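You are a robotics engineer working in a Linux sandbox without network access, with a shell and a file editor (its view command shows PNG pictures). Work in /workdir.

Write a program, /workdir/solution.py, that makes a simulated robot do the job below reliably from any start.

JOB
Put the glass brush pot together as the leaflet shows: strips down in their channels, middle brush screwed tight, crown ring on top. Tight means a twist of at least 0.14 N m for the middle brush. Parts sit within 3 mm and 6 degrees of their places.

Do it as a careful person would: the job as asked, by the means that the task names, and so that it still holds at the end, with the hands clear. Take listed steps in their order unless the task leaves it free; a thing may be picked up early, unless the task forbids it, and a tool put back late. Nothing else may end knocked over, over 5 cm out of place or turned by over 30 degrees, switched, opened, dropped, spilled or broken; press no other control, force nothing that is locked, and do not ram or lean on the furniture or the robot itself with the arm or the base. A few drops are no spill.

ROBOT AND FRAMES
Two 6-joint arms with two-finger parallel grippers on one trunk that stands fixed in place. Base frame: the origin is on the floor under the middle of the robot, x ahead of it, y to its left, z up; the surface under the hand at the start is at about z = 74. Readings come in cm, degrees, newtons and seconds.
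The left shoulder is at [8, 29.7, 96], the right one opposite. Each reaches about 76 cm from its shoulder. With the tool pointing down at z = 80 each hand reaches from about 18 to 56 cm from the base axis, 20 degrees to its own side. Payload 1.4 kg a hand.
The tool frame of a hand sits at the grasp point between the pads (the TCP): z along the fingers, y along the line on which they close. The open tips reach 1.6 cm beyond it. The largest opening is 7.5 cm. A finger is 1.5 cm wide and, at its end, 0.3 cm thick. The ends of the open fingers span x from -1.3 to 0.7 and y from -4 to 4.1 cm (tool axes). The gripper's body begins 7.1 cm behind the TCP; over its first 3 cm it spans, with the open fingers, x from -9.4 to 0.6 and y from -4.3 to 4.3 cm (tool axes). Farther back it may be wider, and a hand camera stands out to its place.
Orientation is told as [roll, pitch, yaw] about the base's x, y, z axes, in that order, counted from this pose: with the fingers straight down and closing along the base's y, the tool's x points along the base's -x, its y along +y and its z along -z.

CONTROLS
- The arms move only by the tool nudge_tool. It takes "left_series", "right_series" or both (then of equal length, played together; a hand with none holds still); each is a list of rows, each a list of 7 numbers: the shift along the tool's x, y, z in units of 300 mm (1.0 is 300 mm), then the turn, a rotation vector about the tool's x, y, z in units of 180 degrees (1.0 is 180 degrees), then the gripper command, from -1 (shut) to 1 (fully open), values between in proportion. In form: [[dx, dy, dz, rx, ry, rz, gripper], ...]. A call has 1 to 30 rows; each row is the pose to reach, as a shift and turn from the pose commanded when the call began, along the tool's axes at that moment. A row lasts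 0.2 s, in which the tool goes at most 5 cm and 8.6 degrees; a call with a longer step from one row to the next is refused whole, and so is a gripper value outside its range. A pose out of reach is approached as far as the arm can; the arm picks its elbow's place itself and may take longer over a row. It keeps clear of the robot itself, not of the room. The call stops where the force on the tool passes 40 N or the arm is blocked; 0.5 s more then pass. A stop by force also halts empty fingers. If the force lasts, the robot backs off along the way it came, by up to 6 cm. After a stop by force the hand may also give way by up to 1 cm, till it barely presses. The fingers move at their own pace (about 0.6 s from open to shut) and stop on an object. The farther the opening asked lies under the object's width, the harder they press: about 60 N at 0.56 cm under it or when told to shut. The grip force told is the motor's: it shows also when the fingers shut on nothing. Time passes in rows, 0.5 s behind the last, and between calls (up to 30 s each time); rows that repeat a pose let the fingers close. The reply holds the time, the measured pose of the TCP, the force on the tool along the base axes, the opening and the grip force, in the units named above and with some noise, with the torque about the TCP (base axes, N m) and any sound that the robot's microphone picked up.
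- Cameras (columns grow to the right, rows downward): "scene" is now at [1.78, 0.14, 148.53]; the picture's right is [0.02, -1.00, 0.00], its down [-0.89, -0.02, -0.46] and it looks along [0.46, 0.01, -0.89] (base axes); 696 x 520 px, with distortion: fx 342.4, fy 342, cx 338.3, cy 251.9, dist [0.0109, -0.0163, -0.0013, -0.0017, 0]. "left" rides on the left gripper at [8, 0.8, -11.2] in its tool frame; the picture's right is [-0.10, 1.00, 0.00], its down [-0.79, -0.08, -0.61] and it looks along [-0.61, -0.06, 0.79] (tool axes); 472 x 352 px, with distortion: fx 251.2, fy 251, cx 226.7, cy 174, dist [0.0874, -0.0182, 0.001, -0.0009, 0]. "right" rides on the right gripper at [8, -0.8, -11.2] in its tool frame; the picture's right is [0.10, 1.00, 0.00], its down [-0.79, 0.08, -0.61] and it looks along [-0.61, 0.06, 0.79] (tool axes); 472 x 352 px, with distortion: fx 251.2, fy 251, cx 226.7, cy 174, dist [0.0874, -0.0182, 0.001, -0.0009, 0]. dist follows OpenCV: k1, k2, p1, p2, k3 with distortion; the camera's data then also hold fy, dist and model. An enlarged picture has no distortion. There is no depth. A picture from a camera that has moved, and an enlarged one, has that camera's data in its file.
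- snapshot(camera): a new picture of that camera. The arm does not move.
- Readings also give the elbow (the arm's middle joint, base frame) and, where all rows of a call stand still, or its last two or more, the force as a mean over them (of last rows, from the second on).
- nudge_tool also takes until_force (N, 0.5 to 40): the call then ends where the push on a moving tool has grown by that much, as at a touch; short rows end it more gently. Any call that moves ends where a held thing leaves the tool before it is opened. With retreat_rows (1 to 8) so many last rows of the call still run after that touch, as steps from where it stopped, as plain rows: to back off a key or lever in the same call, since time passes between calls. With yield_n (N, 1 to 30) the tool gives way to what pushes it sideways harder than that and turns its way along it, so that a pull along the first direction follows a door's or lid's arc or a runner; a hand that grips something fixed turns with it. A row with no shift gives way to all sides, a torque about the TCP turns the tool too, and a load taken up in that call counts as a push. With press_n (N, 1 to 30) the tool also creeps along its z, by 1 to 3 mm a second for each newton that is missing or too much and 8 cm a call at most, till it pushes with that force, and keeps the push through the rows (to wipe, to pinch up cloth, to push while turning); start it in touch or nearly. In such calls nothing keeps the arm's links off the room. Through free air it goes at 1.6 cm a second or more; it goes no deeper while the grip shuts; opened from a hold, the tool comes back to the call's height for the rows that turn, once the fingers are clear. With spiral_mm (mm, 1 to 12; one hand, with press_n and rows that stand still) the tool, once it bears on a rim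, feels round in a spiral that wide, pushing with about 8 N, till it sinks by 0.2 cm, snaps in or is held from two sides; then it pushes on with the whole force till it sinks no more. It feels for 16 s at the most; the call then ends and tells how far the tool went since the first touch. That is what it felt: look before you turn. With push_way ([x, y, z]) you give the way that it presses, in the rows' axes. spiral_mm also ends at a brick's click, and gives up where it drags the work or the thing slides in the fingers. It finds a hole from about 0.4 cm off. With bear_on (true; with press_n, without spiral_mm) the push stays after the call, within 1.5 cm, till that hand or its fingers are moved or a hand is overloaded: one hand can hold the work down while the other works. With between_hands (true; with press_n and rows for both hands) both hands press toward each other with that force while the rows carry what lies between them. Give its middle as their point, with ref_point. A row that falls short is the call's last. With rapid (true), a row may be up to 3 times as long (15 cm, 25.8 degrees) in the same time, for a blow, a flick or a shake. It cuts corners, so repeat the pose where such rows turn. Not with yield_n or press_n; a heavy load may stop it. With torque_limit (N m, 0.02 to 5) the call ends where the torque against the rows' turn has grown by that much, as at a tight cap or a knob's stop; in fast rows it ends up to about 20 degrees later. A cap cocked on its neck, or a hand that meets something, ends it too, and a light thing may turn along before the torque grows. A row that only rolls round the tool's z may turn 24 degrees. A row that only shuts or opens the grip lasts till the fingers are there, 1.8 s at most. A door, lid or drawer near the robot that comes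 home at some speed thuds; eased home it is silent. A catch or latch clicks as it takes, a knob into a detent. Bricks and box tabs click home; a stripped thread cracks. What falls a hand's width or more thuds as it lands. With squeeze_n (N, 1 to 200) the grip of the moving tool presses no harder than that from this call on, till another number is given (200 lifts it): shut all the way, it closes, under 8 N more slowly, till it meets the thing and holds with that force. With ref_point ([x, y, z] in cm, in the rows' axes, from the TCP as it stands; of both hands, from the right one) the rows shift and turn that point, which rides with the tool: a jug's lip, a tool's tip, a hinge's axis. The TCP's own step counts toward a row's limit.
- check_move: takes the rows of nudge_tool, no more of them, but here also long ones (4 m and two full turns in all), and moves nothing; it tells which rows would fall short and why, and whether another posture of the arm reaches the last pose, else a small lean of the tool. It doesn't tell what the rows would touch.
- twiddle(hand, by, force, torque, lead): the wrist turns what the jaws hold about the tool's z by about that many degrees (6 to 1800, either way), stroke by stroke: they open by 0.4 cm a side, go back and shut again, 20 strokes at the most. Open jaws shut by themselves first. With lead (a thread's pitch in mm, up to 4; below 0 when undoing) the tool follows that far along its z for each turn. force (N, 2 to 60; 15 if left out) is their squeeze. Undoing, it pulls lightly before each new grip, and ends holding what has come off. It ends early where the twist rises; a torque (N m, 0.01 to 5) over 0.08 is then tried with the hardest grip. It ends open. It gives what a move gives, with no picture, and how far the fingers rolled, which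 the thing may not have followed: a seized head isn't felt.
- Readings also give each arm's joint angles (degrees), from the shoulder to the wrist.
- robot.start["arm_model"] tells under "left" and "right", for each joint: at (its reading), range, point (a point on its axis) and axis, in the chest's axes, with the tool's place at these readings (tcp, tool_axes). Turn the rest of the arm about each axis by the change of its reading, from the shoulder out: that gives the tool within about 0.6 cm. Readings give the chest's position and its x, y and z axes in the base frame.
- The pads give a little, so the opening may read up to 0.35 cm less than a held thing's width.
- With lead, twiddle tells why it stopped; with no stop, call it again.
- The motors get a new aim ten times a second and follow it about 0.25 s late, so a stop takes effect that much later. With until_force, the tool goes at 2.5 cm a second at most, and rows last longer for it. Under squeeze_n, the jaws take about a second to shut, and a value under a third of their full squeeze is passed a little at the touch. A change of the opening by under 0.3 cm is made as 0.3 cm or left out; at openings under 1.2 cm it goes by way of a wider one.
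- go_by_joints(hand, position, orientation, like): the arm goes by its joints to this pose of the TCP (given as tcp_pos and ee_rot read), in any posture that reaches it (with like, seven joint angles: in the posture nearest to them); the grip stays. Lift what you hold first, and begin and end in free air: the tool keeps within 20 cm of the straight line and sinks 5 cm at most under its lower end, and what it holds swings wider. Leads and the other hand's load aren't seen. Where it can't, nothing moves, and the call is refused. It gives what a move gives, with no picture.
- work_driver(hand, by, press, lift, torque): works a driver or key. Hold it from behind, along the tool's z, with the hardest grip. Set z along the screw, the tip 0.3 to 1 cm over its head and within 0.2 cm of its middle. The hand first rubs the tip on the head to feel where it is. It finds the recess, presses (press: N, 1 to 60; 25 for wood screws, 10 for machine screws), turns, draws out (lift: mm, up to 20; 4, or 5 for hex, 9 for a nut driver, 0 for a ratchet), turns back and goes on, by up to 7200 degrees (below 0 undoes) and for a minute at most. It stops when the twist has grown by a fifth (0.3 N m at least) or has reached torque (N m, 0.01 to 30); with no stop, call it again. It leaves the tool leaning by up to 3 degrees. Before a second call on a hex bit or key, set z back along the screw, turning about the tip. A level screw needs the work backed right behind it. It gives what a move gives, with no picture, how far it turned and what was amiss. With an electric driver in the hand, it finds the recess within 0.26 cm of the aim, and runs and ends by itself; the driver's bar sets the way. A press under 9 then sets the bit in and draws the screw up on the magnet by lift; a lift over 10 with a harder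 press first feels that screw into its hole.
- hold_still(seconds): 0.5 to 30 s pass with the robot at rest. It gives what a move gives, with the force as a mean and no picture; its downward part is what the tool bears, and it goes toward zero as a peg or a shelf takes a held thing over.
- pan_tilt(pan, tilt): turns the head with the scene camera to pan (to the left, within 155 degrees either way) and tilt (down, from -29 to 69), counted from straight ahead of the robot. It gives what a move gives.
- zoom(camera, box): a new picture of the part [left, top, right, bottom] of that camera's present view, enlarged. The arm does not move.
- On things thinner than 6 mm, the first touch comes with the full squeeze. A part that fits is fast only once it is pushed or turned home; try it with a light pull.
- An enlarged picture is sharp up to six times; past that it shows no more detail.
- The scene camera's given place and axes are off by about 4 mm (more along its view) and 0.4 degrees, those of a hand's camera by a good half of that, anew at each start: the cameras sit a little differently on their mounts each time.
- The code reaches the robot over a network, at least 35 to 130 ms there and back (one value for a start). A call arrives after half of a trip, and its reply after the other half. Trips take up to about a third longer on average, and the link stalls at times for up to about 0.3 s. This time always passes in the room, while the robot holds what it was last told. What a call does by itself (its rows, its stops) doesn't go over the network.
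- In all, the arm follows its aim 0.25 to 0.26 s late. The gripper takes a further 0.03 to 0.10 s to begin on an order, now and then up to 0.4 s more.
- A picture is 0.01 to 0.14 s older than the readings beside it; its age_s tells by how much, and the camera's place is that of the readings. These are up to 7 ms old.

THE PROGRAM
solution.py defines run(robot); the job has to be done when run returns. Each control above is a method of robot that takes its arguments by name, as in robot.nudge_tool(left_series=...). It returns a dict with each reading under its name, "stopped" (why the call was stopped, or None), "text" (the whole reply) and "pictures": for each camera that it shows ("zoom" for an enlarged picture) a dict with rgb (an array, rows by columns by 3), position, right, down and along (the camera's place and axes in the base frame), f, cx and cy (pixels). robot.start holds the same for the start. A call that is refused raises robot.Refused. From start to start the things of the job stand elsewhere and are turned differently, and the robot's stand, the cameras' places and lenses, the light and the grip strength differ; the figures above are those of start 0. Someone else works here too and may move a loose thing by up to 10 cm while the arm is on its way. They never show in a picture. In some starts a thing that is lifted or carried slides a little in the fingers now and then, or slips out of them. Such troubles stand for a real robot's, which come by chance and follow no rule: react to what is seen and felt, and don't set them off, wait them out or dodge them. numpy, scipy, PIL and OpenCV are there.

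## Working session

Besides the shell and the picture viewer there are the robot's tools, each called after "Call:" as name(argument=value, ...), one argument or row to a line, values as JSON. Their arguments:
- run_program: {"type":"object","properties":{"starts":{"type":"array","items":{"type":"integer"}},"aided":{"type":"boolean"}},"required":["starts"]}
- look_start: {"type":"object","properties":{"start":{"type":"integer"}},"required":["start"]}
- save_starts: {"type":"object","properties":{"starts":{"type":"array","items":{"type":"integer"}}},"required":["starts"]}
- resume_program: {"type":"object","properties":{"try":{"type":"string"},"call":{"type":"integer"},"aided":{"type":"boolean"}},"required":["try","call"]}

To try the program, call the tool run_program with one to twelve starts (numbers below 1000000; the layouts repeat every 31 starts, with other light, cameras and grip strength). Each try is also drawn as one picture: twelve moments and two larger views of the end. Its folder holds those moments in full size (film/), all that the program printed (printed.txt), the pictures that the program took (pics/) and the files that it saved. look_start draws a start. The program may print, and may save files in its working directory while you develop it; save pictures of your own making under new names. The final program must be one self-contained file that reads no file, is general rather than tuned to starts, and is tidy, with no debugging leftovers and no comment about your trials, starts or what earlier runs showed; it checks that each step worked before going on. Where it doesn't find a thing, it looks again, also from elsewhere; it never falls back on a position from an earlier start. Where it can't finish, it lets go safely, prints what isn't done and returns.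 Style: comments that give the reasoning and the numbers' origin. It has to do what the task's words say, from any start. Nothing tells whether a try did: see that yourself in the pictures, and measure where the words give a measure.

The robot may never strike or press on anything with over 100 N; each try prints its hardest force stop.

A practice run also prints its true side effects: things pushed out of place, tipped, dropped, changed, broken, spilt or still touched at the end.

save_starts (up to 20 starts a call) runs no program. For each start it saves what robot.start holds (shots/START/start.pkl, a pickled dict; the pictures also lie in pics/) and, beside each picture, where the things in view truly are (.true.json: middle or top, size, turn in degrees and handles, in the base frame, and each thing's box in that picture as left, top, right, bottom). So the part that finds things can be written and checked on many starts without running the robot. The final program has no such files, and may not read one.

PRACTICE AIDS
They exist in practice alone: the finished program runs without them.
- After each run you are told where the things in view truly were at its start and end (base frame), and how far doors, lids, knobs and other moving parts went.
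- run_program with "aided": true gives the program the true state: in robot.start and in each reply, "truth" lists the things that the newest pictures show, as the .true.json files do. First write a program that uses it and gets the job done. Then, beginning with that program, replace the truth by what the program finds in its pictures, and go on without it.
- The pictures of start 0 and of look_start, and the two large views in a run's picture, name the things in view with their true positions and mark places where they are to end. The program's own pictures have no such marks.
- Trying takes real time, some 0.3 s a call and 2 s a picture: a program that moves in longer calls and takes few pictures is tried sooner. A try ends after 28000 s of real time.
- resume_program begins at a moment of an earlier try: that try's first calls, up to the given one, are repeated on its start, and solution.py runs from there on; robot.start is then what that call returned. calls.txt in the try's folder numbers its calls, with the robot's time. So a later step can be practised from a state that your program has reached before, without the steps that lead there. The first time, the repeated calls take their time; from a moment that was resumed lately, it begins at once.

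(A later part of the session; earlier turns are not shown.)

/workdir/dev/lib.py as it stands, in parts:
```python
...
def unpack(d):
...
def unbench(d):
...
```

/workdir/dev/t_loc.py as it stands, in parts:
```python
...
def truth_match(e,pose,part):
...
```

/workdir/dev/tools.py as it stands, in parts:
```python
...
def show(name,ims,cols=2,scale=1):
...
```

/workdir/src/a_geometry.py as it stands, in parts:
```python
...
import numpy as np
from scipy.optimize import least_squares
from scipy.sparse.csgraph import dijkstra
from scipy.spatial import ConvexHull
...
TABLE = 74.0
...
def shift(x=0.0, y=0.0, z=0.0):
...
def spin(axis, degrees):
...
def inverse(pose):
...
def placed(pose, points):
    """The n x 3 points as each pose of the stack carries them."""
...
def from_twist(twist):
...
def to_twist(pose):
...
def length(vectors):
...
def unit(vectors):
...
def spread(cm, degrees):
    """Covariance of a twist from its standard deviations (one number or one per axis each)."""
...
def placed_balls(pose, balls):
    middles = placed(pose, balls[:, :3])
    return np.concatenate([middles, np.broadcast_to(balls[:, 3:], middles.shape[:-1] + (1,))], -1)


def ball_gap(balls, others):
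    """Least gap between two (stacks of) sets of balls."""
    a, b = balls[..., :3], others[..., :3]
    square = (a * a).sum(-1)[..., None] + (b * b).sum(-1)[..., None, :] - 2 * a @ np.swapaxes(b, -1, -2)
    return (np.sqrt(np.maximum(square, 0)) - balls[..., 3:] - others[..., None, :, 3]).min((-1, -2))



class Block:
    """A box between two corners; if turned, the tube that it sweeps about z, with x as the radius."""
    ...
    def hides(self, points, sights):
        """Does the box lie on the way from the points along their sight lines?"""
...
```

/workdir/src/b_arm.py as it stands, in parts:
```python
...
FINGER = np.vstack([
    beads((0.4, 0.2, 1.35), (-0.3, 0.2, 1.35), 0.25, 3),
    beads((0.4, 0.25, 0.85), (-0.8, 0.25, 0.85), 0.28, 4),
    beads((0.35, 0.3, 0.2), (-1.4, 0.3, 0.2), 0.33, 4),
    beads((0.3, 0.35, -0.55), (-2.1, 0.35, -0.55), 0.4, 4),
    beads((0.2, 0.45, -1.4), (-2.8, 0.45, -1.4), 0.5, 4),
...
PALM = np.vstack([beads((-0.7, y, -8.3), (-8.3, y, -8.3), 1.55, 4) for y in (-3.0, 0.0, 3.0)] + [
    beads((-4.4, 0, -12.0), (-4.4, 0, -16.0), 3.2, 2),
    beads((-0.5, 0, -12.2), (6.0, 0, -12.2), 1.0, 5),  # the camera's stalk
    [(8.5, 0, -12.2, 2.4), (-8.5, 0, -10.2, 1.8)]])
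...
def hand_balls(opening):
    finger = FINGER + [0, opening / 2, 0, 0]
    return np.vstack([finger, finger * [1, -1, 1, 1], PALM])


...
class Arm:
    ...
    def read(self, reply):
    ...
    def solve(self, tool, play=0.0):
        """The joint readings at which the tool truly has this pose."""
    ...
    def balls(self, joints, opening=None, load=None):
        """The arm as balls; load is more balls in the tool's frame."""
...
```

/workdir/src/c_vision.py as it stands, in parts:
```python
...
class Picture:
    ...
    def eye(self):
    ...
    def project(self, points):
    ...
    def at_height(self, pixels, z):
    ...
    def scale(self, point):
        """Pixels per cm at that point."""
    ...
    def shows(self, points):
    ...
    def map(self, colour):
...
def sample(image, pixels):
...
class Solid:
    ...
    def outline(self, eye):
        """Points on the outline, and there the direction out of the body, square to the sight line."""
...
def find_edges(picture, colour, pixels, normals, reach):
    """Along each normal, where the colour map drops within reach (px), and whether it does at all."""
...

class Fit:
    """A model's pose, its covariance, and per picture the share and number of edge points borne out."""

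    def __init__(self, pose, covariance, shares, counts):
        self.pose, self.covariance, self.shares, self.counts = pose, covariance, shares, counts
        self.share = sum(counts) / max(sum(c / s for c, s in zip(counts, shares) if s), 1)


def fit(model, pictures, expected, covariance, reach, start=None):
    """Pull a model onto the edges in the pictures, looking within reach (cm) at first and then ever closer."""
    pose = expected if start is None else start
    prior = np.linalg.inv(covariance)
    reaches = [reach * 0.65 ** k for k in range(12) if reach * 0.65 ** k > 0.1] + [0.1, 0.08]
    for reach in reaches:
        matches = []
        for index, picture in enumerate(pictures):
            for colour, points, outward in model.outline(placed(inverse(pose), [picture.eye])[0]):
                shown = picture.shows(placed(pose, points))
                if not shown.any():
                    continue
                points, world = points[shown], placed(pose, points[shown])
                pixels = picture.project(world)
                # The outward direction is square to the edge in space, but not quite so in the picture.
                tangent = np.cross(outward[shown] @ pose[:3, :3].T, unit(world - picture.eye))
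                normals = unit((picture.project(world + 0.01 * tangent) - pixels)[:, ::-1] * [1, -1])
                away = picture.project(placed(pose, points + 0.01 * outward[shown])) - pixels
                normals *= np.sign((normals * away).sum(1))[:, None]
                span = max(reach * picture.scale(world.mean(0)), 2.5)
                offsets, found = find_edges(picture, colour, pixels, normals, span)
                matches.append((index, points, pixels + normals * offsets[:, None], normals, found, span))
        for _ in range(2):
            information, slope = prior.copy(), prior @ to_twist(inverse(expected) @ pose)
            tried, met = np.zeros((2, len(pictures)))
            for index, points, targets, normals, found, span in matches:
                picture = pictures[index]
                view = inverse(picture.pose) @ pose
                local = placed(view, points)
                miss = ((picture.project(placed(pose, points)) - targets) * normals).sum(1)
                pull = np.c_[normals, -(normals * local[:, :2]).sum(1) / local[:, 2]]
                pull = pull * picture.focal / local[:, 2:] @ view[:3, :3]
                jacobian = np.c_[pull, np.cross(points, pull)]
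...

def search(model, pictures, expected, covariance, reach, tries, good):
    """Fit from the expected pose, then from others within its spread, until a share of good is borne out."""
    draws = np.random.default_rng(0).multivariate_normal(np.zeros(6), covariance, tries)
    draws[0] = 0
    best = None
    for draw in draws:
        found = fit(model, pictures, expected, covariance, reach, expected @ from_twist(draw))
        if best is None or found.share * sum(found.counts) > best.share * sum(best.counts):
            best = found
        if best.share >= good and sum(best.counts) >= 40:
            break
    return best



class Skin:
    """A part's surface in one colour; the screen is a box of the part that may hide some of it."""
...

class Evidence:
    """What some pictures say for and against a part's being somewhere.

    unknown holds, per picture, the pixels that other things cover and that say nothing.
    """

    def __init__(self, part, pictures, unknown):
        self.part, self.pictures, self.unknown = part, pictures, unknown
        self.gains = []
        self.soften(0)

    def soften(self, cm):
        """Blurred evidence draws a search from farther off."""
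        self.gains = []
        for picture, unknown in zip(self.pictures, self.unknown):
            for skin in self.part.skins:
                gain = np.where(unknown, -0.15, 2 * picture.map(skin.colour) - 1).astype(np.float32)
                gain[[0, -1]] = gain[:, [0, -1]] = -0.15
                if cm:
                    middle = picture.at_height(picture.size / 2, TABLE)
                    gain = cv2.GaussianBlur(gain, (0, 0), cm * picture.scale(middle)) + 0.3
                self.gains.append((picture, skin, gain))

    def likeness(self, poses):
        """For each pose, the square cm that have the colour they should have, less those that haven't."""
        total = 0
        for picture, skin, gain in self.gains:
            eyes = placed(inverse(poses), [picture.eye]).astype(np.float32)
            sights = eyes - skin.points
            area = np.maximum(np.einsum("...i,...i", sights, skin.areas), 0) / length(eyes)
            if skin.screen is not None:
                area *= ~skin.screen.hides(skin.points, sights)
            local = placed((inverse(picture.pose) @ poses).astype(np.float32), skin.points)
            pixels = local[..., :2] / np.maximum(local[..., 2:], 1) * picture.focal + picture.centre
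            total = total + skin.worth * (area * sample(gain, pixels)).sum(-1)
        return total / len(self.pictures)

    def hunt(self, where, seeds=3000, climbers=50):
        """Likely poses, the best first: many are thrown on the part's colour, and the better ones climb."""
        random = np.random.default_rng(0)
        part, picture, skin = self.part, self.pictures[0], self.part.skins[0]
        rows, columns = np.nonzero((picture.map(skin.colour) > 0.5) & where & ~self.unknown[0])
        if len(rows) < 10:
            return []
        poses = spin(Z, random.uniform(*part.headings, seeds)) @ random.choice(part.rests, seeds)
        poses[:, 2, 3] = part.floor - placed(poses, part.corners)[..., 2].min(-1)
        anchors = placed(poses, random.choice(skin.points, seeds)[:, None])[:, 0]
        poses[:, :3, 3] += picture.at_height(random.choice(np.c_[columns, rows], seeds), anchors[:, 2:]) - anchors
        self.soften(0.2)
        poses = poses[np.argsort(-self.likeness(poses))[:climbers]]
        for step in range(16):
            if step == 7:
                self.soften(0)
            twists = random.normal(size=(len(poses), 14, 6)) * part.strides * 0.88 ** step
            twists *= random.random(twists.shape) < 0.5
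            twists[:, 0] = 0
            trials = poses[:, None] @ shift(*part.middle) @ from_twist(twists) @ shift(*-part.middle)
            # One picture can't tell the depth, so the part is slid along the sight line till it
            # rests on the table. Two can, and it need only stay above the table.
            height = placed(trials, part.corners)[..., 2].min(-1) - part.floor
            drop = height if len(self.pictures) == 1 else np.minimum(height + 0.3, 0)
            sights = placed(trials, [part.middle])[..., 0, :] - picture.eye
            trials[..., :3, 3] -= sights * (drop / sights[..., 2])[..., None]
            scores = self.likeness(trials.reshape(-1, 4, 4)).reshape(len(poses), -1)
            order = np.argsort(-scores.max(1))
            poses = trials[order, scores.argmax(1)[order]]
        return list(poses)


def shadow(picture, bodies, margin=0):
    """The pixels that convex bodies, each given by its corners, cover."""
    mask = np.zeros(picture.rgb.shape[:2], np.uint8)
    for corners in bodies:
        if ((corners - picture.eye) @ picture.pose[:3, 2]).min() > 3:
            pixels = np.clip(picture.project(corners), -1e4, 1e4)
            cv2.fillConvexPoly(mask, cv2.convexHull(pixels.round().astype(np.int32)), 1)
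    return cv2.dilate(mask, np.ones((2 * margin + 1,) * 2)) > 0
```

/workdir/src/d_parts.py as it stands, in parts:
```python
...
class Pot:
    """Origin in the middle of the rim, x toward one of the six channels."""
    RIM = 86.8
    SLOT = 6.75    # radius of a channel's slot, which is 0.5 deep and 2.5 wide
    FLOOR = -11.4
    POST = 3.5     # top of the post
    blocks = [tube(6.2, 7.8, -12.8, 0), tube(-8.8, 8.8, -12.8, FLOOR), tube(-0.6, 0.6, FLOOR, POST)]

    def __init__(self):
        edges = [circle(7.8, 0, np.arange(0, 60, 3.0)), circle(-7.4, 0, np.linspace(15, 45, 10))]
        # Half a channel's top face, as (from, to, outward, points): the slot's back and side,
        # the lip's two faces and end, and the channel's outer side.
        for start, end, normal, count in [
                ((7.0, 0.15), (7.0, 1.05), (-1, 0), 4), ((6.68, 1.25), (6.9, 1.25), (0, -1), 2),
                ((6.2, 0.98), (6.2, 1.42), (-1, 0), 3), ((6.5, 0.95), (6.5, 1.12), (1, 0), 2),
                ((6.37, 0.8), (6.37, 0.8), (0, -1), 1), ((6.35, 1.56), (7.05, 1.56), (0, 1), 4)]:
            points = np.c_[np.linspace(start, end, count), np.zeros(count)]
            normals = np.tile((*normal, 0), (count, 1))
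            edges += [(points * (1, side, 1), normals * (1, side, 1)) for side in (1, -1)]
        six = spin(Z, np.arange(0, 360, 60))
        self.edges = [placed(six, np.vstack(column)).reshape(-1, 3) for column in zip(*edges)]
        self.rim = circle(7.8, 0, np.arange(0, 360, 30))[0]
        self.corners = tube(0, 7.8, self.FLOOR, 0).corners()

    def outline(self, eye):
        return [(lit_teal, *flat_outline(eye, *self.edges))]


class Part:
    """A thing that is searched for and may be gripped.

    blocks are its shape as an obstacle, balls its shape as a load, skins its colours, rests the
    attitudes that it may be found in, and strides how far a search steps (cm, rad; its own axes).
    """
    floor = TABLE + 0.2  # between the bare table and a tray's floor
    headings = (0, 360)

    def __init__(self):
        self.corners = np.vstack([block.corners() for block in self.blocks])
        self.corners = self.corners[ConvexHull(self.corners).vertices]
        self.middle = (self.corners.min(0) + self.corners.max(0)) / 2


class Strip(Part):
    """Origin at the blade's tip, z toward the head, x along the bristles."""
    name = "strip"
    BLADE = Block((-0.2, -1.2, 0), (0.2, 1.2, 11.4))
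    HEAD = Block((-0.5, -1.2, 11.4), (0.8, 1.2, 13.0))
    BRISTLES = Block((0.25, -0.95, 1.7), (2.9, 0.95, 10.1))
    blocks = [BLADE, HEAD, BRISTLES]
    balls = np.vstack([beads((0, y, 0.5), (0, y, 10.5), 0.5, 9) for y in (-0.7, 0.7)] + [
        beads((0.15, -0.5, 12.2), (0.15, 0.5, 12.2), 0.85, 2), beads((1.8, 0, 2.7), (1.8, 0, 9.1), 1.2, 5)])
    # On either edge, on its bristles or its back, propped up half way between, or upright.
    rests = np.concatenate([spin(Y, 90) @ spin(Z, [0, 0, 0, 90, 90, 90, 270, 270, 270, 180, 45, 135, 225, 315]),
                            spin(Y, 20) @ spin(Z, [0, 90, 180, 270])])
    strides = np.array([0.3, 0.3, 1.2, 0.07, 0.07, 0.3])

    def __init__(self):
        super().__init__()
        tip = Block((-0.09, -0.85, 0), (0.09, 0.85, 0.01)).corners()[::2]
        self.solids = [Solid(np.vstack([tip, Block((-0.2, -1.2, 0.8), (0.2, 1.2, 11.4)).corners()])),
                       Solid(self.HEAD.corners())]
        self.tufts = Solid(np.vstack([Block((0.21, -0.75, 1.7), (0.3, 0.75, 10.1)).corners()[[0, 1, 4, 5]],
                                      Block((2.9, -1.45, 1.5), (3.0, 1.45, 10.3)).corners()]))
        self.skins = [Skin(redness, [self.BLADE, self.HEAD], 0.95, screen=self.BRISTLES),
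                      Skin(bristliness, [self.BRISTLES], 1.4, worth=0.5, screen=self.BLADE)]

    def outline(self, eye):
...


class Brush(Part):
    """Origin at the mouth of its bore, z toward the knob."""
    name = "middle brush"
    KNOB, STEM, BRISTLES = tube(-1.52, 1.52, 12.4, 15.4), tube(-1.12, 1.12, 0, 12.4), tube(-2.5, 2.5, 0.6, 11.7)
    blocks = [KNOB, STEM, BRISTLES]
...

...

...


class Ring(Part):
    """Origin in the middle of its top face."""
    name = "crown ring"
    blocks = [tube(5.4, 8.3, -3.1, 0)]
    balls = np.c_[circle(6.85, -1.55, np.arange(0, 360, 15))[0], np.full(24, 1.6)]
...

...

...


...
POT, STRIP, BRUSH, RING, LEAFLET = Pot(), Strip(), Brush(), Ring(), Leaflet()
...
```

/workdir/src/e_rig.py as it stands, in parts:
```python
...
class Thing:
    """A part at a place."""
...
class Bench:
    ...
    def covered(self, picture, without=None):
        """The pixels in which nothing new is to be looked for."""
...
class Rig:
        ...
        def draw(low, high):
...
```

```bash
cd /workdir; cp -r src /tmp/src_bak1; python - <<'E'
import re
def sub(path,a,b,n=1):
    s=open(path).read(); assert s.count(a)>=1,(path,a); open(path,'w').write(s.replace(a,b) if n==0 else s.replace(a,b,n))
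sub('src/a_geometry.py','''    middles = placed(pose, balls[:, :3])
    return np.concatenate([middles, np.broadcast_to(balls[:, 3:], middles.shape[:-1] + (1,))], -1)''','''    middles = placed(pose, balls[..., :3])
    return np.concatenate([middles, np.broadcast_to(balls[..., 3:], middles.shape[:-1] + (1,))], -1)''')
sub('src/a_geometry.py','''.min((-1, -2))



class''','''.min((-1, -2))


class''')
sub('src/a_geometry.py','from scipy.optimize import least_squares\n','from scipy.linalg import block_diag\nfrom scipy.optimize import least_squares, linear_sum_assignment\n')
sub('src/b_arm.py','''    finger = FINGER + [0, opening / 2, 0, 0]
    return np.vstack([finger, finger * [1, -1, 1, 1], PALM])''','''    finger = FINGER + np.multiply.outer(opening, [[0, 0.5, 0, 0]])
    return np.concatenate([finger, finger * [1, -1, 1, 1], np.broadcast_to(PALM, np.shape(opening) + PALM.shape)], -2)''')
s=open('src/c_vision.py').read()
i=s.index('class Fit:');j=s.index('def search(')
s=s[:i]+'''class Fit:
    """A model's pose and its covariance; per picture, where it is seen and how many edge points bear it out."""

    def __init__(self, pose, covariance, seen, tried, met):
        self.pose, self.covariance, self.seen, self.counts = pose, covariance, seen, met
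        self.count, self.share = met.sum(), met.sum() / max(tried.sum(), 1)


def match_edges(model, picture, pose, reach):
    """For each colour of the model's outline: its points, the nearest edges, their normals, and how they count."""
    for colour, points, outward in model.outline(placed(inverse(pose), [picture.eye])[0]):
        shown = picture.shows(placed(pose, points))
        if not shown.any():
            continue
        points, outward, world = points[shown], outward[shown] @ pose[:3, :3].T, placed(pose, points[shown])
        pixels = picture.project(world)
        # The outward direction is square to the edge in space, but not quite so in the picture.
        tangent = np.cross(outward, unit(world - picture.eye))
        normals = unit((picture.project(world + 0.01 * tangent) - pixels)[:, ::-1] * [1, -1])
        normals *= np.sign((normals * (picture.project(world + 0.01 * outward) - pixels)).sum(1))[:, None]
        span = max(reach * picture.scale(world.mean(0)), 2.5)
        offsets, found = find_edges(picture, colour, pixels, normals, span)
        yield points, pixels + normals * offsets[:, None], normals, found, span


def fit(model, pictures, expected, covariance, reach, start=None, slack=0.01):
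    """Pull a model onto the edges in the pictures, looking within reach (cm) at first and then ever closer.

    Each camera after the first may stand about slack (cm) off its given place.
    """
    pose = expected if start is None else start
    offsets = np.zeros((len(pictures), 3))
    prior = block_diag(np.linalg.inv(covariance), 1e4 * np.eye(3), np.eye(offsets.size - 3) / slack ** 2)
    for reach in [reach * 0.65 ** k for k in range(12) if reach * 0.65 ** k > 0.1] + [0.1, 0.08]:
        matches = [(index, *match) for index, picture in enumerate(pictures)
                   for match in match_edges(model, picture, shift(*offsets[index]) @ pose, reach)]
        for _ in range(2):
            information, slope = prior.copy(), prior @ np.r_[to_twist(inverse(expected) @ pose), offsets.ravel()]
            tried, met = np.zeros((2, len(pictures)))
            for index, points, targets, normals, found, span in matches:
                picture, seen = pictures[index], shift(*offsets[index]) @ pose
                local = placed(inverse(picture.pose) @ seen, points)
                miss = ((picture.project(placed(seen, points)) - targets) * normals).sum(1)
                pull = np.c_[normals, -(normals * local[:, :2]).sum(1) / local[:, 2]]
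                pull = pull * picture.focal / local[:, 2:] @ picture.pose[:3, :3].T
                jacobian = np.c_[pull @ pose[:3, :3], np.cross(points, pull @ pose[:3, :3]),
                                 np.kron(np.eye(len(pictures))[index], pull)]
                # Cauchy weights; neighbours on one edge err alike, so six count as one.
                weight = found / (miss ** 2 + (span / 5) ** 2) / 6
                information += jacobian.T @ (jacobian * weight[:, None])
                slope += jacobian.T @ (weight * miss)
                tried[index] += len(points)
                met[index] += (found & (abs(miss) < 0.45 * span)).sum()
            step = -np.linalg.solve(information, slope)
            pose, offsets = pose @ from_twist(step[:6]), offsets + step[6:].reshape(-1, 3)
    return Fit(pose, np.linalg.inv(information)[:6, :6], shift(*offsets.T) @ pose, tried, met)


'''+s[j:]
s=s.replace('found.share * sum(found.counts) > best.share * sum(best.counts)','found.share * found.count > best.share * best.count').replace('sum(best.counts) >= 40','best.count >= 40')
s=s.replace('''    return best



class Skin''','''    return best


class Skin''')
i=s.index('class Evidence:');j=s.index('def shadow(')
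s=s[:i]+'''class Evidence:
    """What some pictures say for and against a part's being somewhere.

    unknown holds, per picture, the pixels that other things cover and that say nothing.
    """

    def __init__(self, part, pictures, unknown):
        self.part, self.pictures, self.unknown = part, pictures, unknown
        self.random = np.random.default_rng(0)
        self.gains = {}

    def gain(self, index, skin, blur):
        """Per pixel, what it is worth if the skin lies there. Blurred, it draws a search from farther off."""
        if (index, skin, blur) not in self.gains:
            picture = self.pictures[index]
            gain = np.where(self.unknown[index], -0.15, 2 * picture.map(skin.colour) - 1).astype(np.float32)
            gain[[0, -1]] = gain[:, [0, -1]] = -0.15
            if blur:
                middle = picture.at_height(picture.size / 2, TABLE)
                gain = cv2.GaussianBlur(gain, (0, 0), max(blur * picture.scale(middle), 1)) + 0.3
            self.gains[index, skin, blur] = gain
        return self.gains[index, skin, blur]

    def likeness_in(self, index, poses, blur=0):
        """For each pose, the square cm that have the colour they should have, less those that haven't."""
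        picture, total = self.pictures[index], 0
        eyes = placed(inverse(poses), [picture.eye]).astype(np.float32)
        for skin in self.part.skins:
            sights = eyes - skin.points
            area = np.maximum(np.einsum("...i,...i", sights, skin.areas), 0) / length(eyes)
            if skin.screen is not None:
                area *= ~skin.screen.hides(skin.points, sights)
            local = placed((inverse(picture.pose) @ poses).astype(np.float32), skin.points)
            pixels = local[..., :2] / np.maximum(local[..., 2:], 1) * picture.focal + picture.centre
            total = total + skin.worth * (area * sample(self.gain(index, skin, blur), pixels)).sum(-1)
        return total

    def likeness(self, poses, blur=0):
        return np.mean([self.likeness_in(index, poses, blur) for index in range(len(self.pictures))], 0)

    def climb(self, poses, climbers, vary):
        """The better ones of many poses climb by ever smaller random steps; gives them with the best first."""
        poses = poses[np.argsort(-self.likeness(poses, 0.2))[:climbers]]
        for step in range(16):
            trials = np.concatenate([poses[:, None], vary(np.repeat(poses[:, None], 13, 1), 0.88 ** step)], 1)
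            scores = self.likeness(trials.reshape(-1, 4, 4), 0.2 if step < 7 else 0).reshape(len(poses), -1)
            order = np.argsort(-scores.max(1))
            poses = trials[order, scores.argmax(1)[order]]
        return poses

    def hunt(self, where, floor, seeds=3000, climbers=50):
        """Likely poses of a part that rests on a floor: seeds are thrown on its colour, and climb."""
        part, picture, skin, random = self.part, self.pictures[0], self.part.skins[0], self.random
        rows, columns = np.nonzero((picture.map(skin.colour) > 0.5) & where & ~self.unknown[0])
        if len(rows) < 10:
            return []
        poses = spin(Z, random.uniform(*part.headings, seeds)) @ random.choice(part.rests, seeds)
        poses[:, 2, 3] = floor - placed(poses, part.corners)[..., 2].min(-1)
        anchors = placed(poses, random.choice(skin.points, seeds)[:, None])[:, 0]
        poses[:, :3, 3] += picture.at_height(random.choice(np.c_[columns, rows], seeds), anchors[:, 2:]) - anchors

        def vary(poses, size):
            shape = poses.shape[:2] + (6,)
            twists = random.normal(size=shape) * (random.random(shape) < 0.5) * part.strides * size
            poses = poses @ shift(*part.middle) @ from_twist(twists) @ shift(*-part.middle)
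            # One picture can't tell the depth, so the part is slid along the sight line till it
            # rests on the floor. Two can, and it need only stay above the floor.
            height = placed(poses, part.corners)[..., 2].min(-1) - floor
            drop = height if len(self.pictures) == 1 else np.minimum(height + 0.3, 0)
            sights = placed(poses, [part.middle])[..., 0, :] - picture.eye
            poses[..., :3, 3] -= sights * (drop / sights[..., 2])[..., None]
            return poses

        return list(self.climb(poses, climbers, vary))

    def around(self, expected, covariance):
        """Likely poses of a part whose pose is known within a spread."""
        def vary(poses, size):
            return poses @ from_twist(0.3 * size * self.random.multivariate_normal(np.zeros(6), covariance, poses.shape[:-2]))

        return list(self.climb(vary(np.tile(expected, (600, 1, 1)), 4), 12, vary))

    def judge(self, poses, covariance, slack, expected=None):
        """Fit the outline from the best few poses that differ, and take what edges and colours bear out best."""
        part, starts = self.part, []
        for pose in poses:
            if len(starts) < 5 and all(part.apart(pose, start) > 1.0 for start in starts):
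                starts.append(pose)
        if expected is None:
            starts += [start @ twin for start in starts[:2] for twin in part.twins]
        fits = [fit(part, self.pictures, start if expected is None else expected, covariance, 0.5, start, slack)
                for start in starts]
        for found in fits:
            found.likeness = np.mean([self.likeness_in(index, seen[None]) for index, seen in enumerate(found.seen)])
            found.merit = found.likeness + 0.2 * found.share * found.count / len(self.pictures)
        return max(fits, key=lambda found: found.merit)


'''+s[j:]
open('src/c_vision.py','w').write(s)
sub('src/d_parts.py','RIM = 86.8','RIM = 87.05')
sub('src/d_parts.py','POST = 3.5 ','POST = 3.25')
sub('src/d_parts.py','HEAD = Block((-0.5, -1.2, 11.4), (0.8, 1.2, 13.0))','HEAD = Block((-0.52, -1.17, 11.38), (0.74, 1.17, 13.0))')
sub('src/d_parts.py','''    headings = (0, 360)

''','''    headings = (0, 360)
    twins = ()           # other poses, in its own frame, in which it looks much the same
    round = False        # whether turning it about its z makes no difference

''')
sub('src/d_parts.py','''self.corners.max(0)) / 2

''','''self.corners.max(0)) / 2

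    def apart(self, pose, other):
        """By how many cm two poses of the part differ, at the corner where it is most."""
        corners = self.corners * ((0, 0, 1) if self.round else 1)
        return length(placed(pose, corners) - placed(other, corners)).max()

''')
sub('src/d_parts.py','''    strides = np.array([0.3, 0.3, 1.2, 0.07, 0.07, 0.3])
''','''    strides = np.array([0.3, 0.3, 1.2, 0.07, 0.07, 0.3])
    twins = [shift(z=13.0) @ spin(X, 180)]
''')
sub('src/d_parts.py','''    name = "middle brush"
''','''    name, round = "middle brush", True
''')
sub('src/d_parts.py','''    name = "crown ring"
''','''    name, round = "crown ring", True
''')
E
cat > dev/t_loc2.py <<'E'
from dev.t_loc import *
for r in sys.argv[1:] or RUNS:
    ims=[];done=[]
    for e in log(r):
        if e['kind']!='locate': continue
        part=globals()[e['part']]
        P=[unpack(p) for p in e['pictures']];b=unbench(e['bench']);b.loose=list(done)
        if r[:3]<='012':
            for p in P: p.pose=shift(z=.25)@p.pose
            b.pot.pose=shift(z=.25)@b.pot.pose
        t0=time.time()
        ev=Evidence(part,P,[b.covered(p) for p in P]);poses=ev.hunt(shadow(P[0],[placed(e['rough'],part.corners)]),part.floor)
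        t1=time.time();f=ev.judge(poses,spread(.5,(5,5,15)),.3);done.append(Thing(part,f.pose))
        t,d=truth_match(e,f.pose,part)
        print(r,e['part'],d,'tilt',np.degrees(np.arccos(f.pose[2,2])).round(),t and t['tilt'],'share %.2f like %.1f merit %.1f'%(f.share,f.likeness,f.merit),f.counts,(f.seen[1]-f.pose)[:3,3],'%.1f %.1f'%(t1-t0,time.time()-t1))
        if part is STRIP:
            for p,s in zip(P,f.seen): ims.append(cv2.resize(draw(p,[(part,s)],1),(464,346),interpolation=cv2.INTER_AREA))
    show('loc_'+r,ims,4)
E
./py dev/t_loc2.py
```

```text
011_start0 STRIP [ 0.32  0.09 -0.46] tilt 89.0 90 share 0.87 like 27.2 merit 45.6 [114.  98.] [-0.36 -0.19  0.05] 1.9 0.4
011_start0 STRIP [ 0.81  0.02 -0.36] tilt 94.0 94 share 0.89 like 32.0 merit 52.2 [124. 103.] [-0.15  0.04  0.06] 1.5 0.3
011_start0 STRIP [ 0.57 -0.04 -0.05] tilt 89.0 90 share 0.94 like 21.1 merit 42.8 [123. 109.] [-0.24  0.08 -0.12] 1.3 0.3
011_start0 STRIP [ 0.01 -0.06 -0.26] tilt 90.0 90 share 0.82 like 26.6 merit 44.5 [110. 108.] [-0.4   0.2  -0.04] 1.2 0.3
011_start0 STRIP [ 0.38 -0.16 -0.24] tilt 90.0 90 share 0.95 like 21.6 merit 41.8 [ 78. 135.] [-0.14  0.13  0.13] 1.2 0.3
011_start0 STRIP [ 0.58 -0.14 -0.17] tilt 90.0 90 share 0.99 like 19.2 merit 41.3 [ 89. 135.] [-0.19  0.08  0.05] 1.2 0.3
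011_start0 BRUSH [ 0.32 -0.12 -0.14] tilt 89.0 90 share 0.34 like 63.1 merit 68.1 [74. 72.] [-0.27 -0.    0.2 ] 0.5 0.3
011_start0 RING [ 0.26 -0.14  0.04] tilt 0.0 0 share 0.56 like 121.0 merit 135.5 [131. 129.] [-0.02 -0.06 -0.02] 1.3 0.1
012_start4 STRIP [-0.45  0.45 -0.33] tilt 78.0 78 share 0.86 like 31.5 merit 50.5 [ 97. 124.] [-0.2  -0.02  0.17] 1.3 0.3
012_start4 STRIP [-0.3   0.62 -0.65] tilt 90.0 90 share 0.96 like 30.9 merit 54.6 [120. 126.] [-0.27 -0.08  0.29] 1.6 0.3
012_start4 STRIP [-0.79  0.19  0.  ] tilt 96.0 95 share 0.95 like 21.1 merit 40.8 [ 87. 119.] [ 0.17  0.07 -0.01] 1.6 0.3
012_start4 STRIP [-0.66  0.31 -0.25] tilt 86.0 86 share 0.92 like 16.9 merit 34.6 [ 89. 104.] [-0.04 -0.07  0.08] 1.3 0.4
012_start4 STRIP [-0.33  0.16 -0.15] tilt 11.0 11 share 0.87 like 11.1 merit 24.5 [82. 72.] [-0.07  0.06  0.22] 1.2 0.3
012_start4 STRIP [-0.17  0.27  0.03] tilt 90.0 90 share 0.71 like 9.5 merit 23.1 [ 73. 121.] [-0.06  0.09 -0.04] 1.2 0.3
012_start4 BRUSH [-0.58  0.27 -0.14] tilt 91.0 90 share 0.30 like 69.9 merit 73.7 [55. 74.] [ 0.01  0.23 -0.02] 0.5 0.4
012_start4 RING [-0.78  0.29  0.03] tilt 0.0 0 share 0.68 like 90.4 merit 112.6 [158. 168.] [-0.04 -0.1   0.16] 1.8 0.1
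012_start14 STRIP [ 0.18 -0.22 -0.63] tilt 90.0 90 share 0.95 like 29.6 merit 52.8 [120. 126.] [-0.1  -0.15  0.45] 1.4 0.3
012_start14 STRIP [-0.   -0.38 -0.25] tilt 90.0 90 share 0.88 like 26.7 merit 46.5 [114. 112.] [ 0.02 -0.12  0.16] 1.4 0.3
012_start14 STRIP [ 0.02 -0.32 -0.48] tilt 90.0 90 share 0.85 like 23.2 merit 38.0 [ 73. 102.] [-0.11 -0.02 -0.  ] 1.5 0.3
012_start14 STRIP [-0.22 -0.39 -0.15] tilt 90.0 90 share 0.88 like 22.5 merit 40.2 [ 81. 120.] [-0.25  0.19  0.08] 1.3 0.3
012_start14 STRIP [-0.15 -0.05 -0.28] tilt 74.0 74 share 0.81 like 18.6 merit 33.4 [ 82. 100.] [-0.47  0.08 -0.19] 1.3 0.3
012_start14 STRIP [ 0.56 -0.29 -0.52] tilt 90.0 90 share 0.61 like 13.2 merit 23.0 [83. 78.] [-0.29 -0.13  0.03] 1.3 0.3
012_start14 BRUSH [-1.05  0.38  0.21] tilt 10.0 0 share 0.25 like 45.5 merit 47.9 [70. 25.] [ 0.21 -0.18  0.13] 0.6 0.3
012_start14 RING [-0.26 -0.35  0.11] tilt 1.0 0 share 0.62 like 93.9 merit 112.3 [134. 163.] [ 0.14 -0.15  0.38] 1.6 0.1
012_start17 STRIP [-0.08  0.56 -0.4 ] tilt 90.0 90 share 0.97 like 27.1 merit 51.6 [122. 131.] [-0.17 -0.07  0.19] 1.4 0.3
012_start17 STRIP [ 0.12  0.28 -0.19] tilt 90.0 90 share 0.98 like 22.0 merit 47.3 [130. 129.] [-0.42 -0.11  0.17] 1.8 0.4
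012_start17 STRIP [-0.1   0.58 -0.47] tilt 79.0 79 share 0.91 like 25.2 merit 46.4 [125. 108.] [-0.25 -0.02  0.15] 1.8 0.4
012_start17 STRIP [-0.44  0.8   0.03] tilt 89.0 90 share 0.85 like 20.6 merit 37.1 [ 75. 118.] [-0.25  0.07 -0.17] 1.8 0.4
012_start17 STRIP [-0.05  0.93 -0.14] tilt 90.0 90 share 0.84 like 20.0 merit 38.8 [112. 111.] [-0.22  0.1   0.16] 1.8 0.3
012_start17 STRIP [0.21 0.92 0.15] tilt 89.0 89 share 0.78 like 19.4 merit 33.0 [108.  67.] [-0.28 -0.26  0.04] 1.6 0.3
012_start17 BRUSH [-0.16  0.55 -0.04] tilt 89.0 90 share 0.28 like 65.0 merit 68.3 [65. 55.] [-0.01  0.   -0.09] 0.7 0.4
012_start17 RING [ 0.02  0.53 -0.03] tilt 1.0 0 share 0.52 like 106.6 merit 119.6 [118. 130.] [-0.06 -0.01  0.07] 1.3 0.1
012_start13 STRIP [ 0.55  0.22 -0.32] tilt 90.0 90 share 0.99 like 24.1 merit 50.0 [130. 132.] [-0.29 -0.01  0.11] 1.8 0.4
012_start13 STRIP [ 0.2   0.18 -0.47] tilt 99.0 99 share 0.84 like 15.6 merit 33.6 [ 89. 125.] [-0.2  -0.09 -0.03] 1.7 0.3
012_start13 STRIP [ 0.28  0.46 -0.27] tilt 90.0 90 share 0.94 like 21.5 merit 41.9 [126.  91.] [-0.16 -0.03  0.04] 1.3 0.3
012_start13 STRIP [ 0.05  0.46 -0.23] tilt 90.0 90 share 0.94 like 14.9 merit 35.6 [ 90. 129.] [-0.17  0.07 -0.12] 1.2 0.3
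012_start13 STRIP [ 0.61  0.3  -0.03] tilt 89.0 88 share 0.40 like 18.7 merit 22.9 [40. 63.] [-0.07  0.11 -0.11] 1.3 0.3
012_start13 STRIP [ 0.69  0.32 -0.17] tilt 90.0 90 share 0.83 like 19.9 merit 37.7 [ 87. 127.] [-0.1  -0.   -0.13] 1.6 0.3
012_start13 BRUSH [ 0.36  0.11 -0.36] tilt 90.0 90 share 0.41 like 46.5 merit 53.7 [86. 89.] [-0.02 -0.15  0.29] 0.6 0.4
012_start13 RING [ 0.39  0.02 -0.15] tilt 1.0 0 share 0.43 like 112.9 merit 121.4 [ 91. 105.] [ 0.02 -0.27  0.38] 1.6 0.1
012_start3 STRIP [ 0.33  0.32 -0.49] tilt 90.0 90 share 0.92 like 32.7 merit 54.3 [110. 125.] [ 0.06 -0.08  0.06] 1.8 0.3
012_start3 STRIP [0.55 0.31 0.02] tilt 91.0 90 share 0.99 like 23.0 merit 49.0 [127. 136.] [0.   0.26 0.1 ] 1.8 0.4
012_start3 STRIP [ 0.03  0.28 -0.13] tilt 90.0 90 share 0.95 like 20.8 merit 40.4 [ 86. 122.] [-0.3   0.11  0.17] 1.8 0.4
012_start3 STRIP [ 0.08  0.57 -0.08] tilt 90.0 90 share 0.94 like 18.8 merit 36.0 [96. 87.] [0.04 0.04 0.08] 1.3 0.3
012_start3 STRIP [ 0.19  0.49 -0.06] tilt 95.0 95 share 0.82 like 19.0 merit 33.6 [88. 90.] [0.06 0.04 0.05] 1.4 0.3
012_start3 STRIP [0.18 0.27 0.31] tilt 89.0 88 share 0.61 like 10.0 merit 16.4 [46. 58.] [-0.04  0.01 -0.07] 1.3 0.2
012_start3 BRUSH [0.03 0.37 0.54] tilt 90.0 90 share 0.42 like 66.7 merit 74.7 [ 59. 130.] [ 0.14 -0.31  0.23] 0.5 0.3
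012_start3 RING [0.22 0.22 0.06] tilt 1.0 0 share 0.65 like 76.4 merit 94.6 [122. 159.] [-0.1  -0.17 -0.05] 1.3 0.1
012_start2 STRIP [ 0.46  0.41 -0.4 ] tilt 90.0 90 share 0.79 like 24.0 merit 40.6 [127.  82.] [-0.21 -0.15  0.25] 1.3 0.3
012_start2 STRIP [ 0.38  0.48 -0.55] tilt 90.0 90 share 0.86 like 25.2 merit 44.2 [122.  99.] [-0.15 -0.19  0.15] 1.3 0.3
012_start2 STRIP [ 0.35  0.64 -0.26] tilt 88.0 88 share 0.78 like 23.6 merit 39.2 [101. 100.] [-0.   -0.08  0.01] 1.3 0.3
012_start2 STRIP [-0.13  0.4   0.09] tilt 90.0 90 share 0.81 like 20.3 merit 35.2 [ 70. 115.] [-0.33  0.03 -0.28] 1.2 0.3
012_start2 STRIP [ 0.18  0.13 -0.08] tilt 90.0 90 share 0.97 like 19.4 merit 40.8 [ 88. 132.] [-0.09  0.22  0.06] 1.5 0.3
012_start2 STRIP [ 0.24  0.09 -0.06] tilt 90.0 90 share 0.94 like 24.3 merit 44.1 [ 84. 127.] [-0.17 -0.05  0.  ] 1.4 0.3
012_start2 BRUSH [0.52 0.33 0.08] tilt 14.0 15 share 0.52 like 36.0 merit 47.6 [ 78. 146.] [ 0.13 -0.13  0.23] 0.6 0.4
012_start2 RING [0.62 0.38 0.1 ] tilt 0.0 0 share 0.51 like 113.2 merit 125.8 [125. 119.] [ 0.06 -0.13  0.28] 1.4 0.1
```

```bash
cd /workdir; cat > /tmp/a.py <<'E'
from dev.t_loc import *
ims=[]
for r in ['011_start0','012_start14','012_start2']:
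    for e in log(r):
        if e['kind']=='locate' and e['part']=='BRUSH':
            for p in e['pictures']:
                P=unpack(p);im=np.clip(255*(P.rgb/255)**.6,0,255).astype(np.uint8);ims.append(cv2.resize(im,(696,520)))
show('b',ims,2)
E
./py /tmp/a.py
```

```text
(no output)
```

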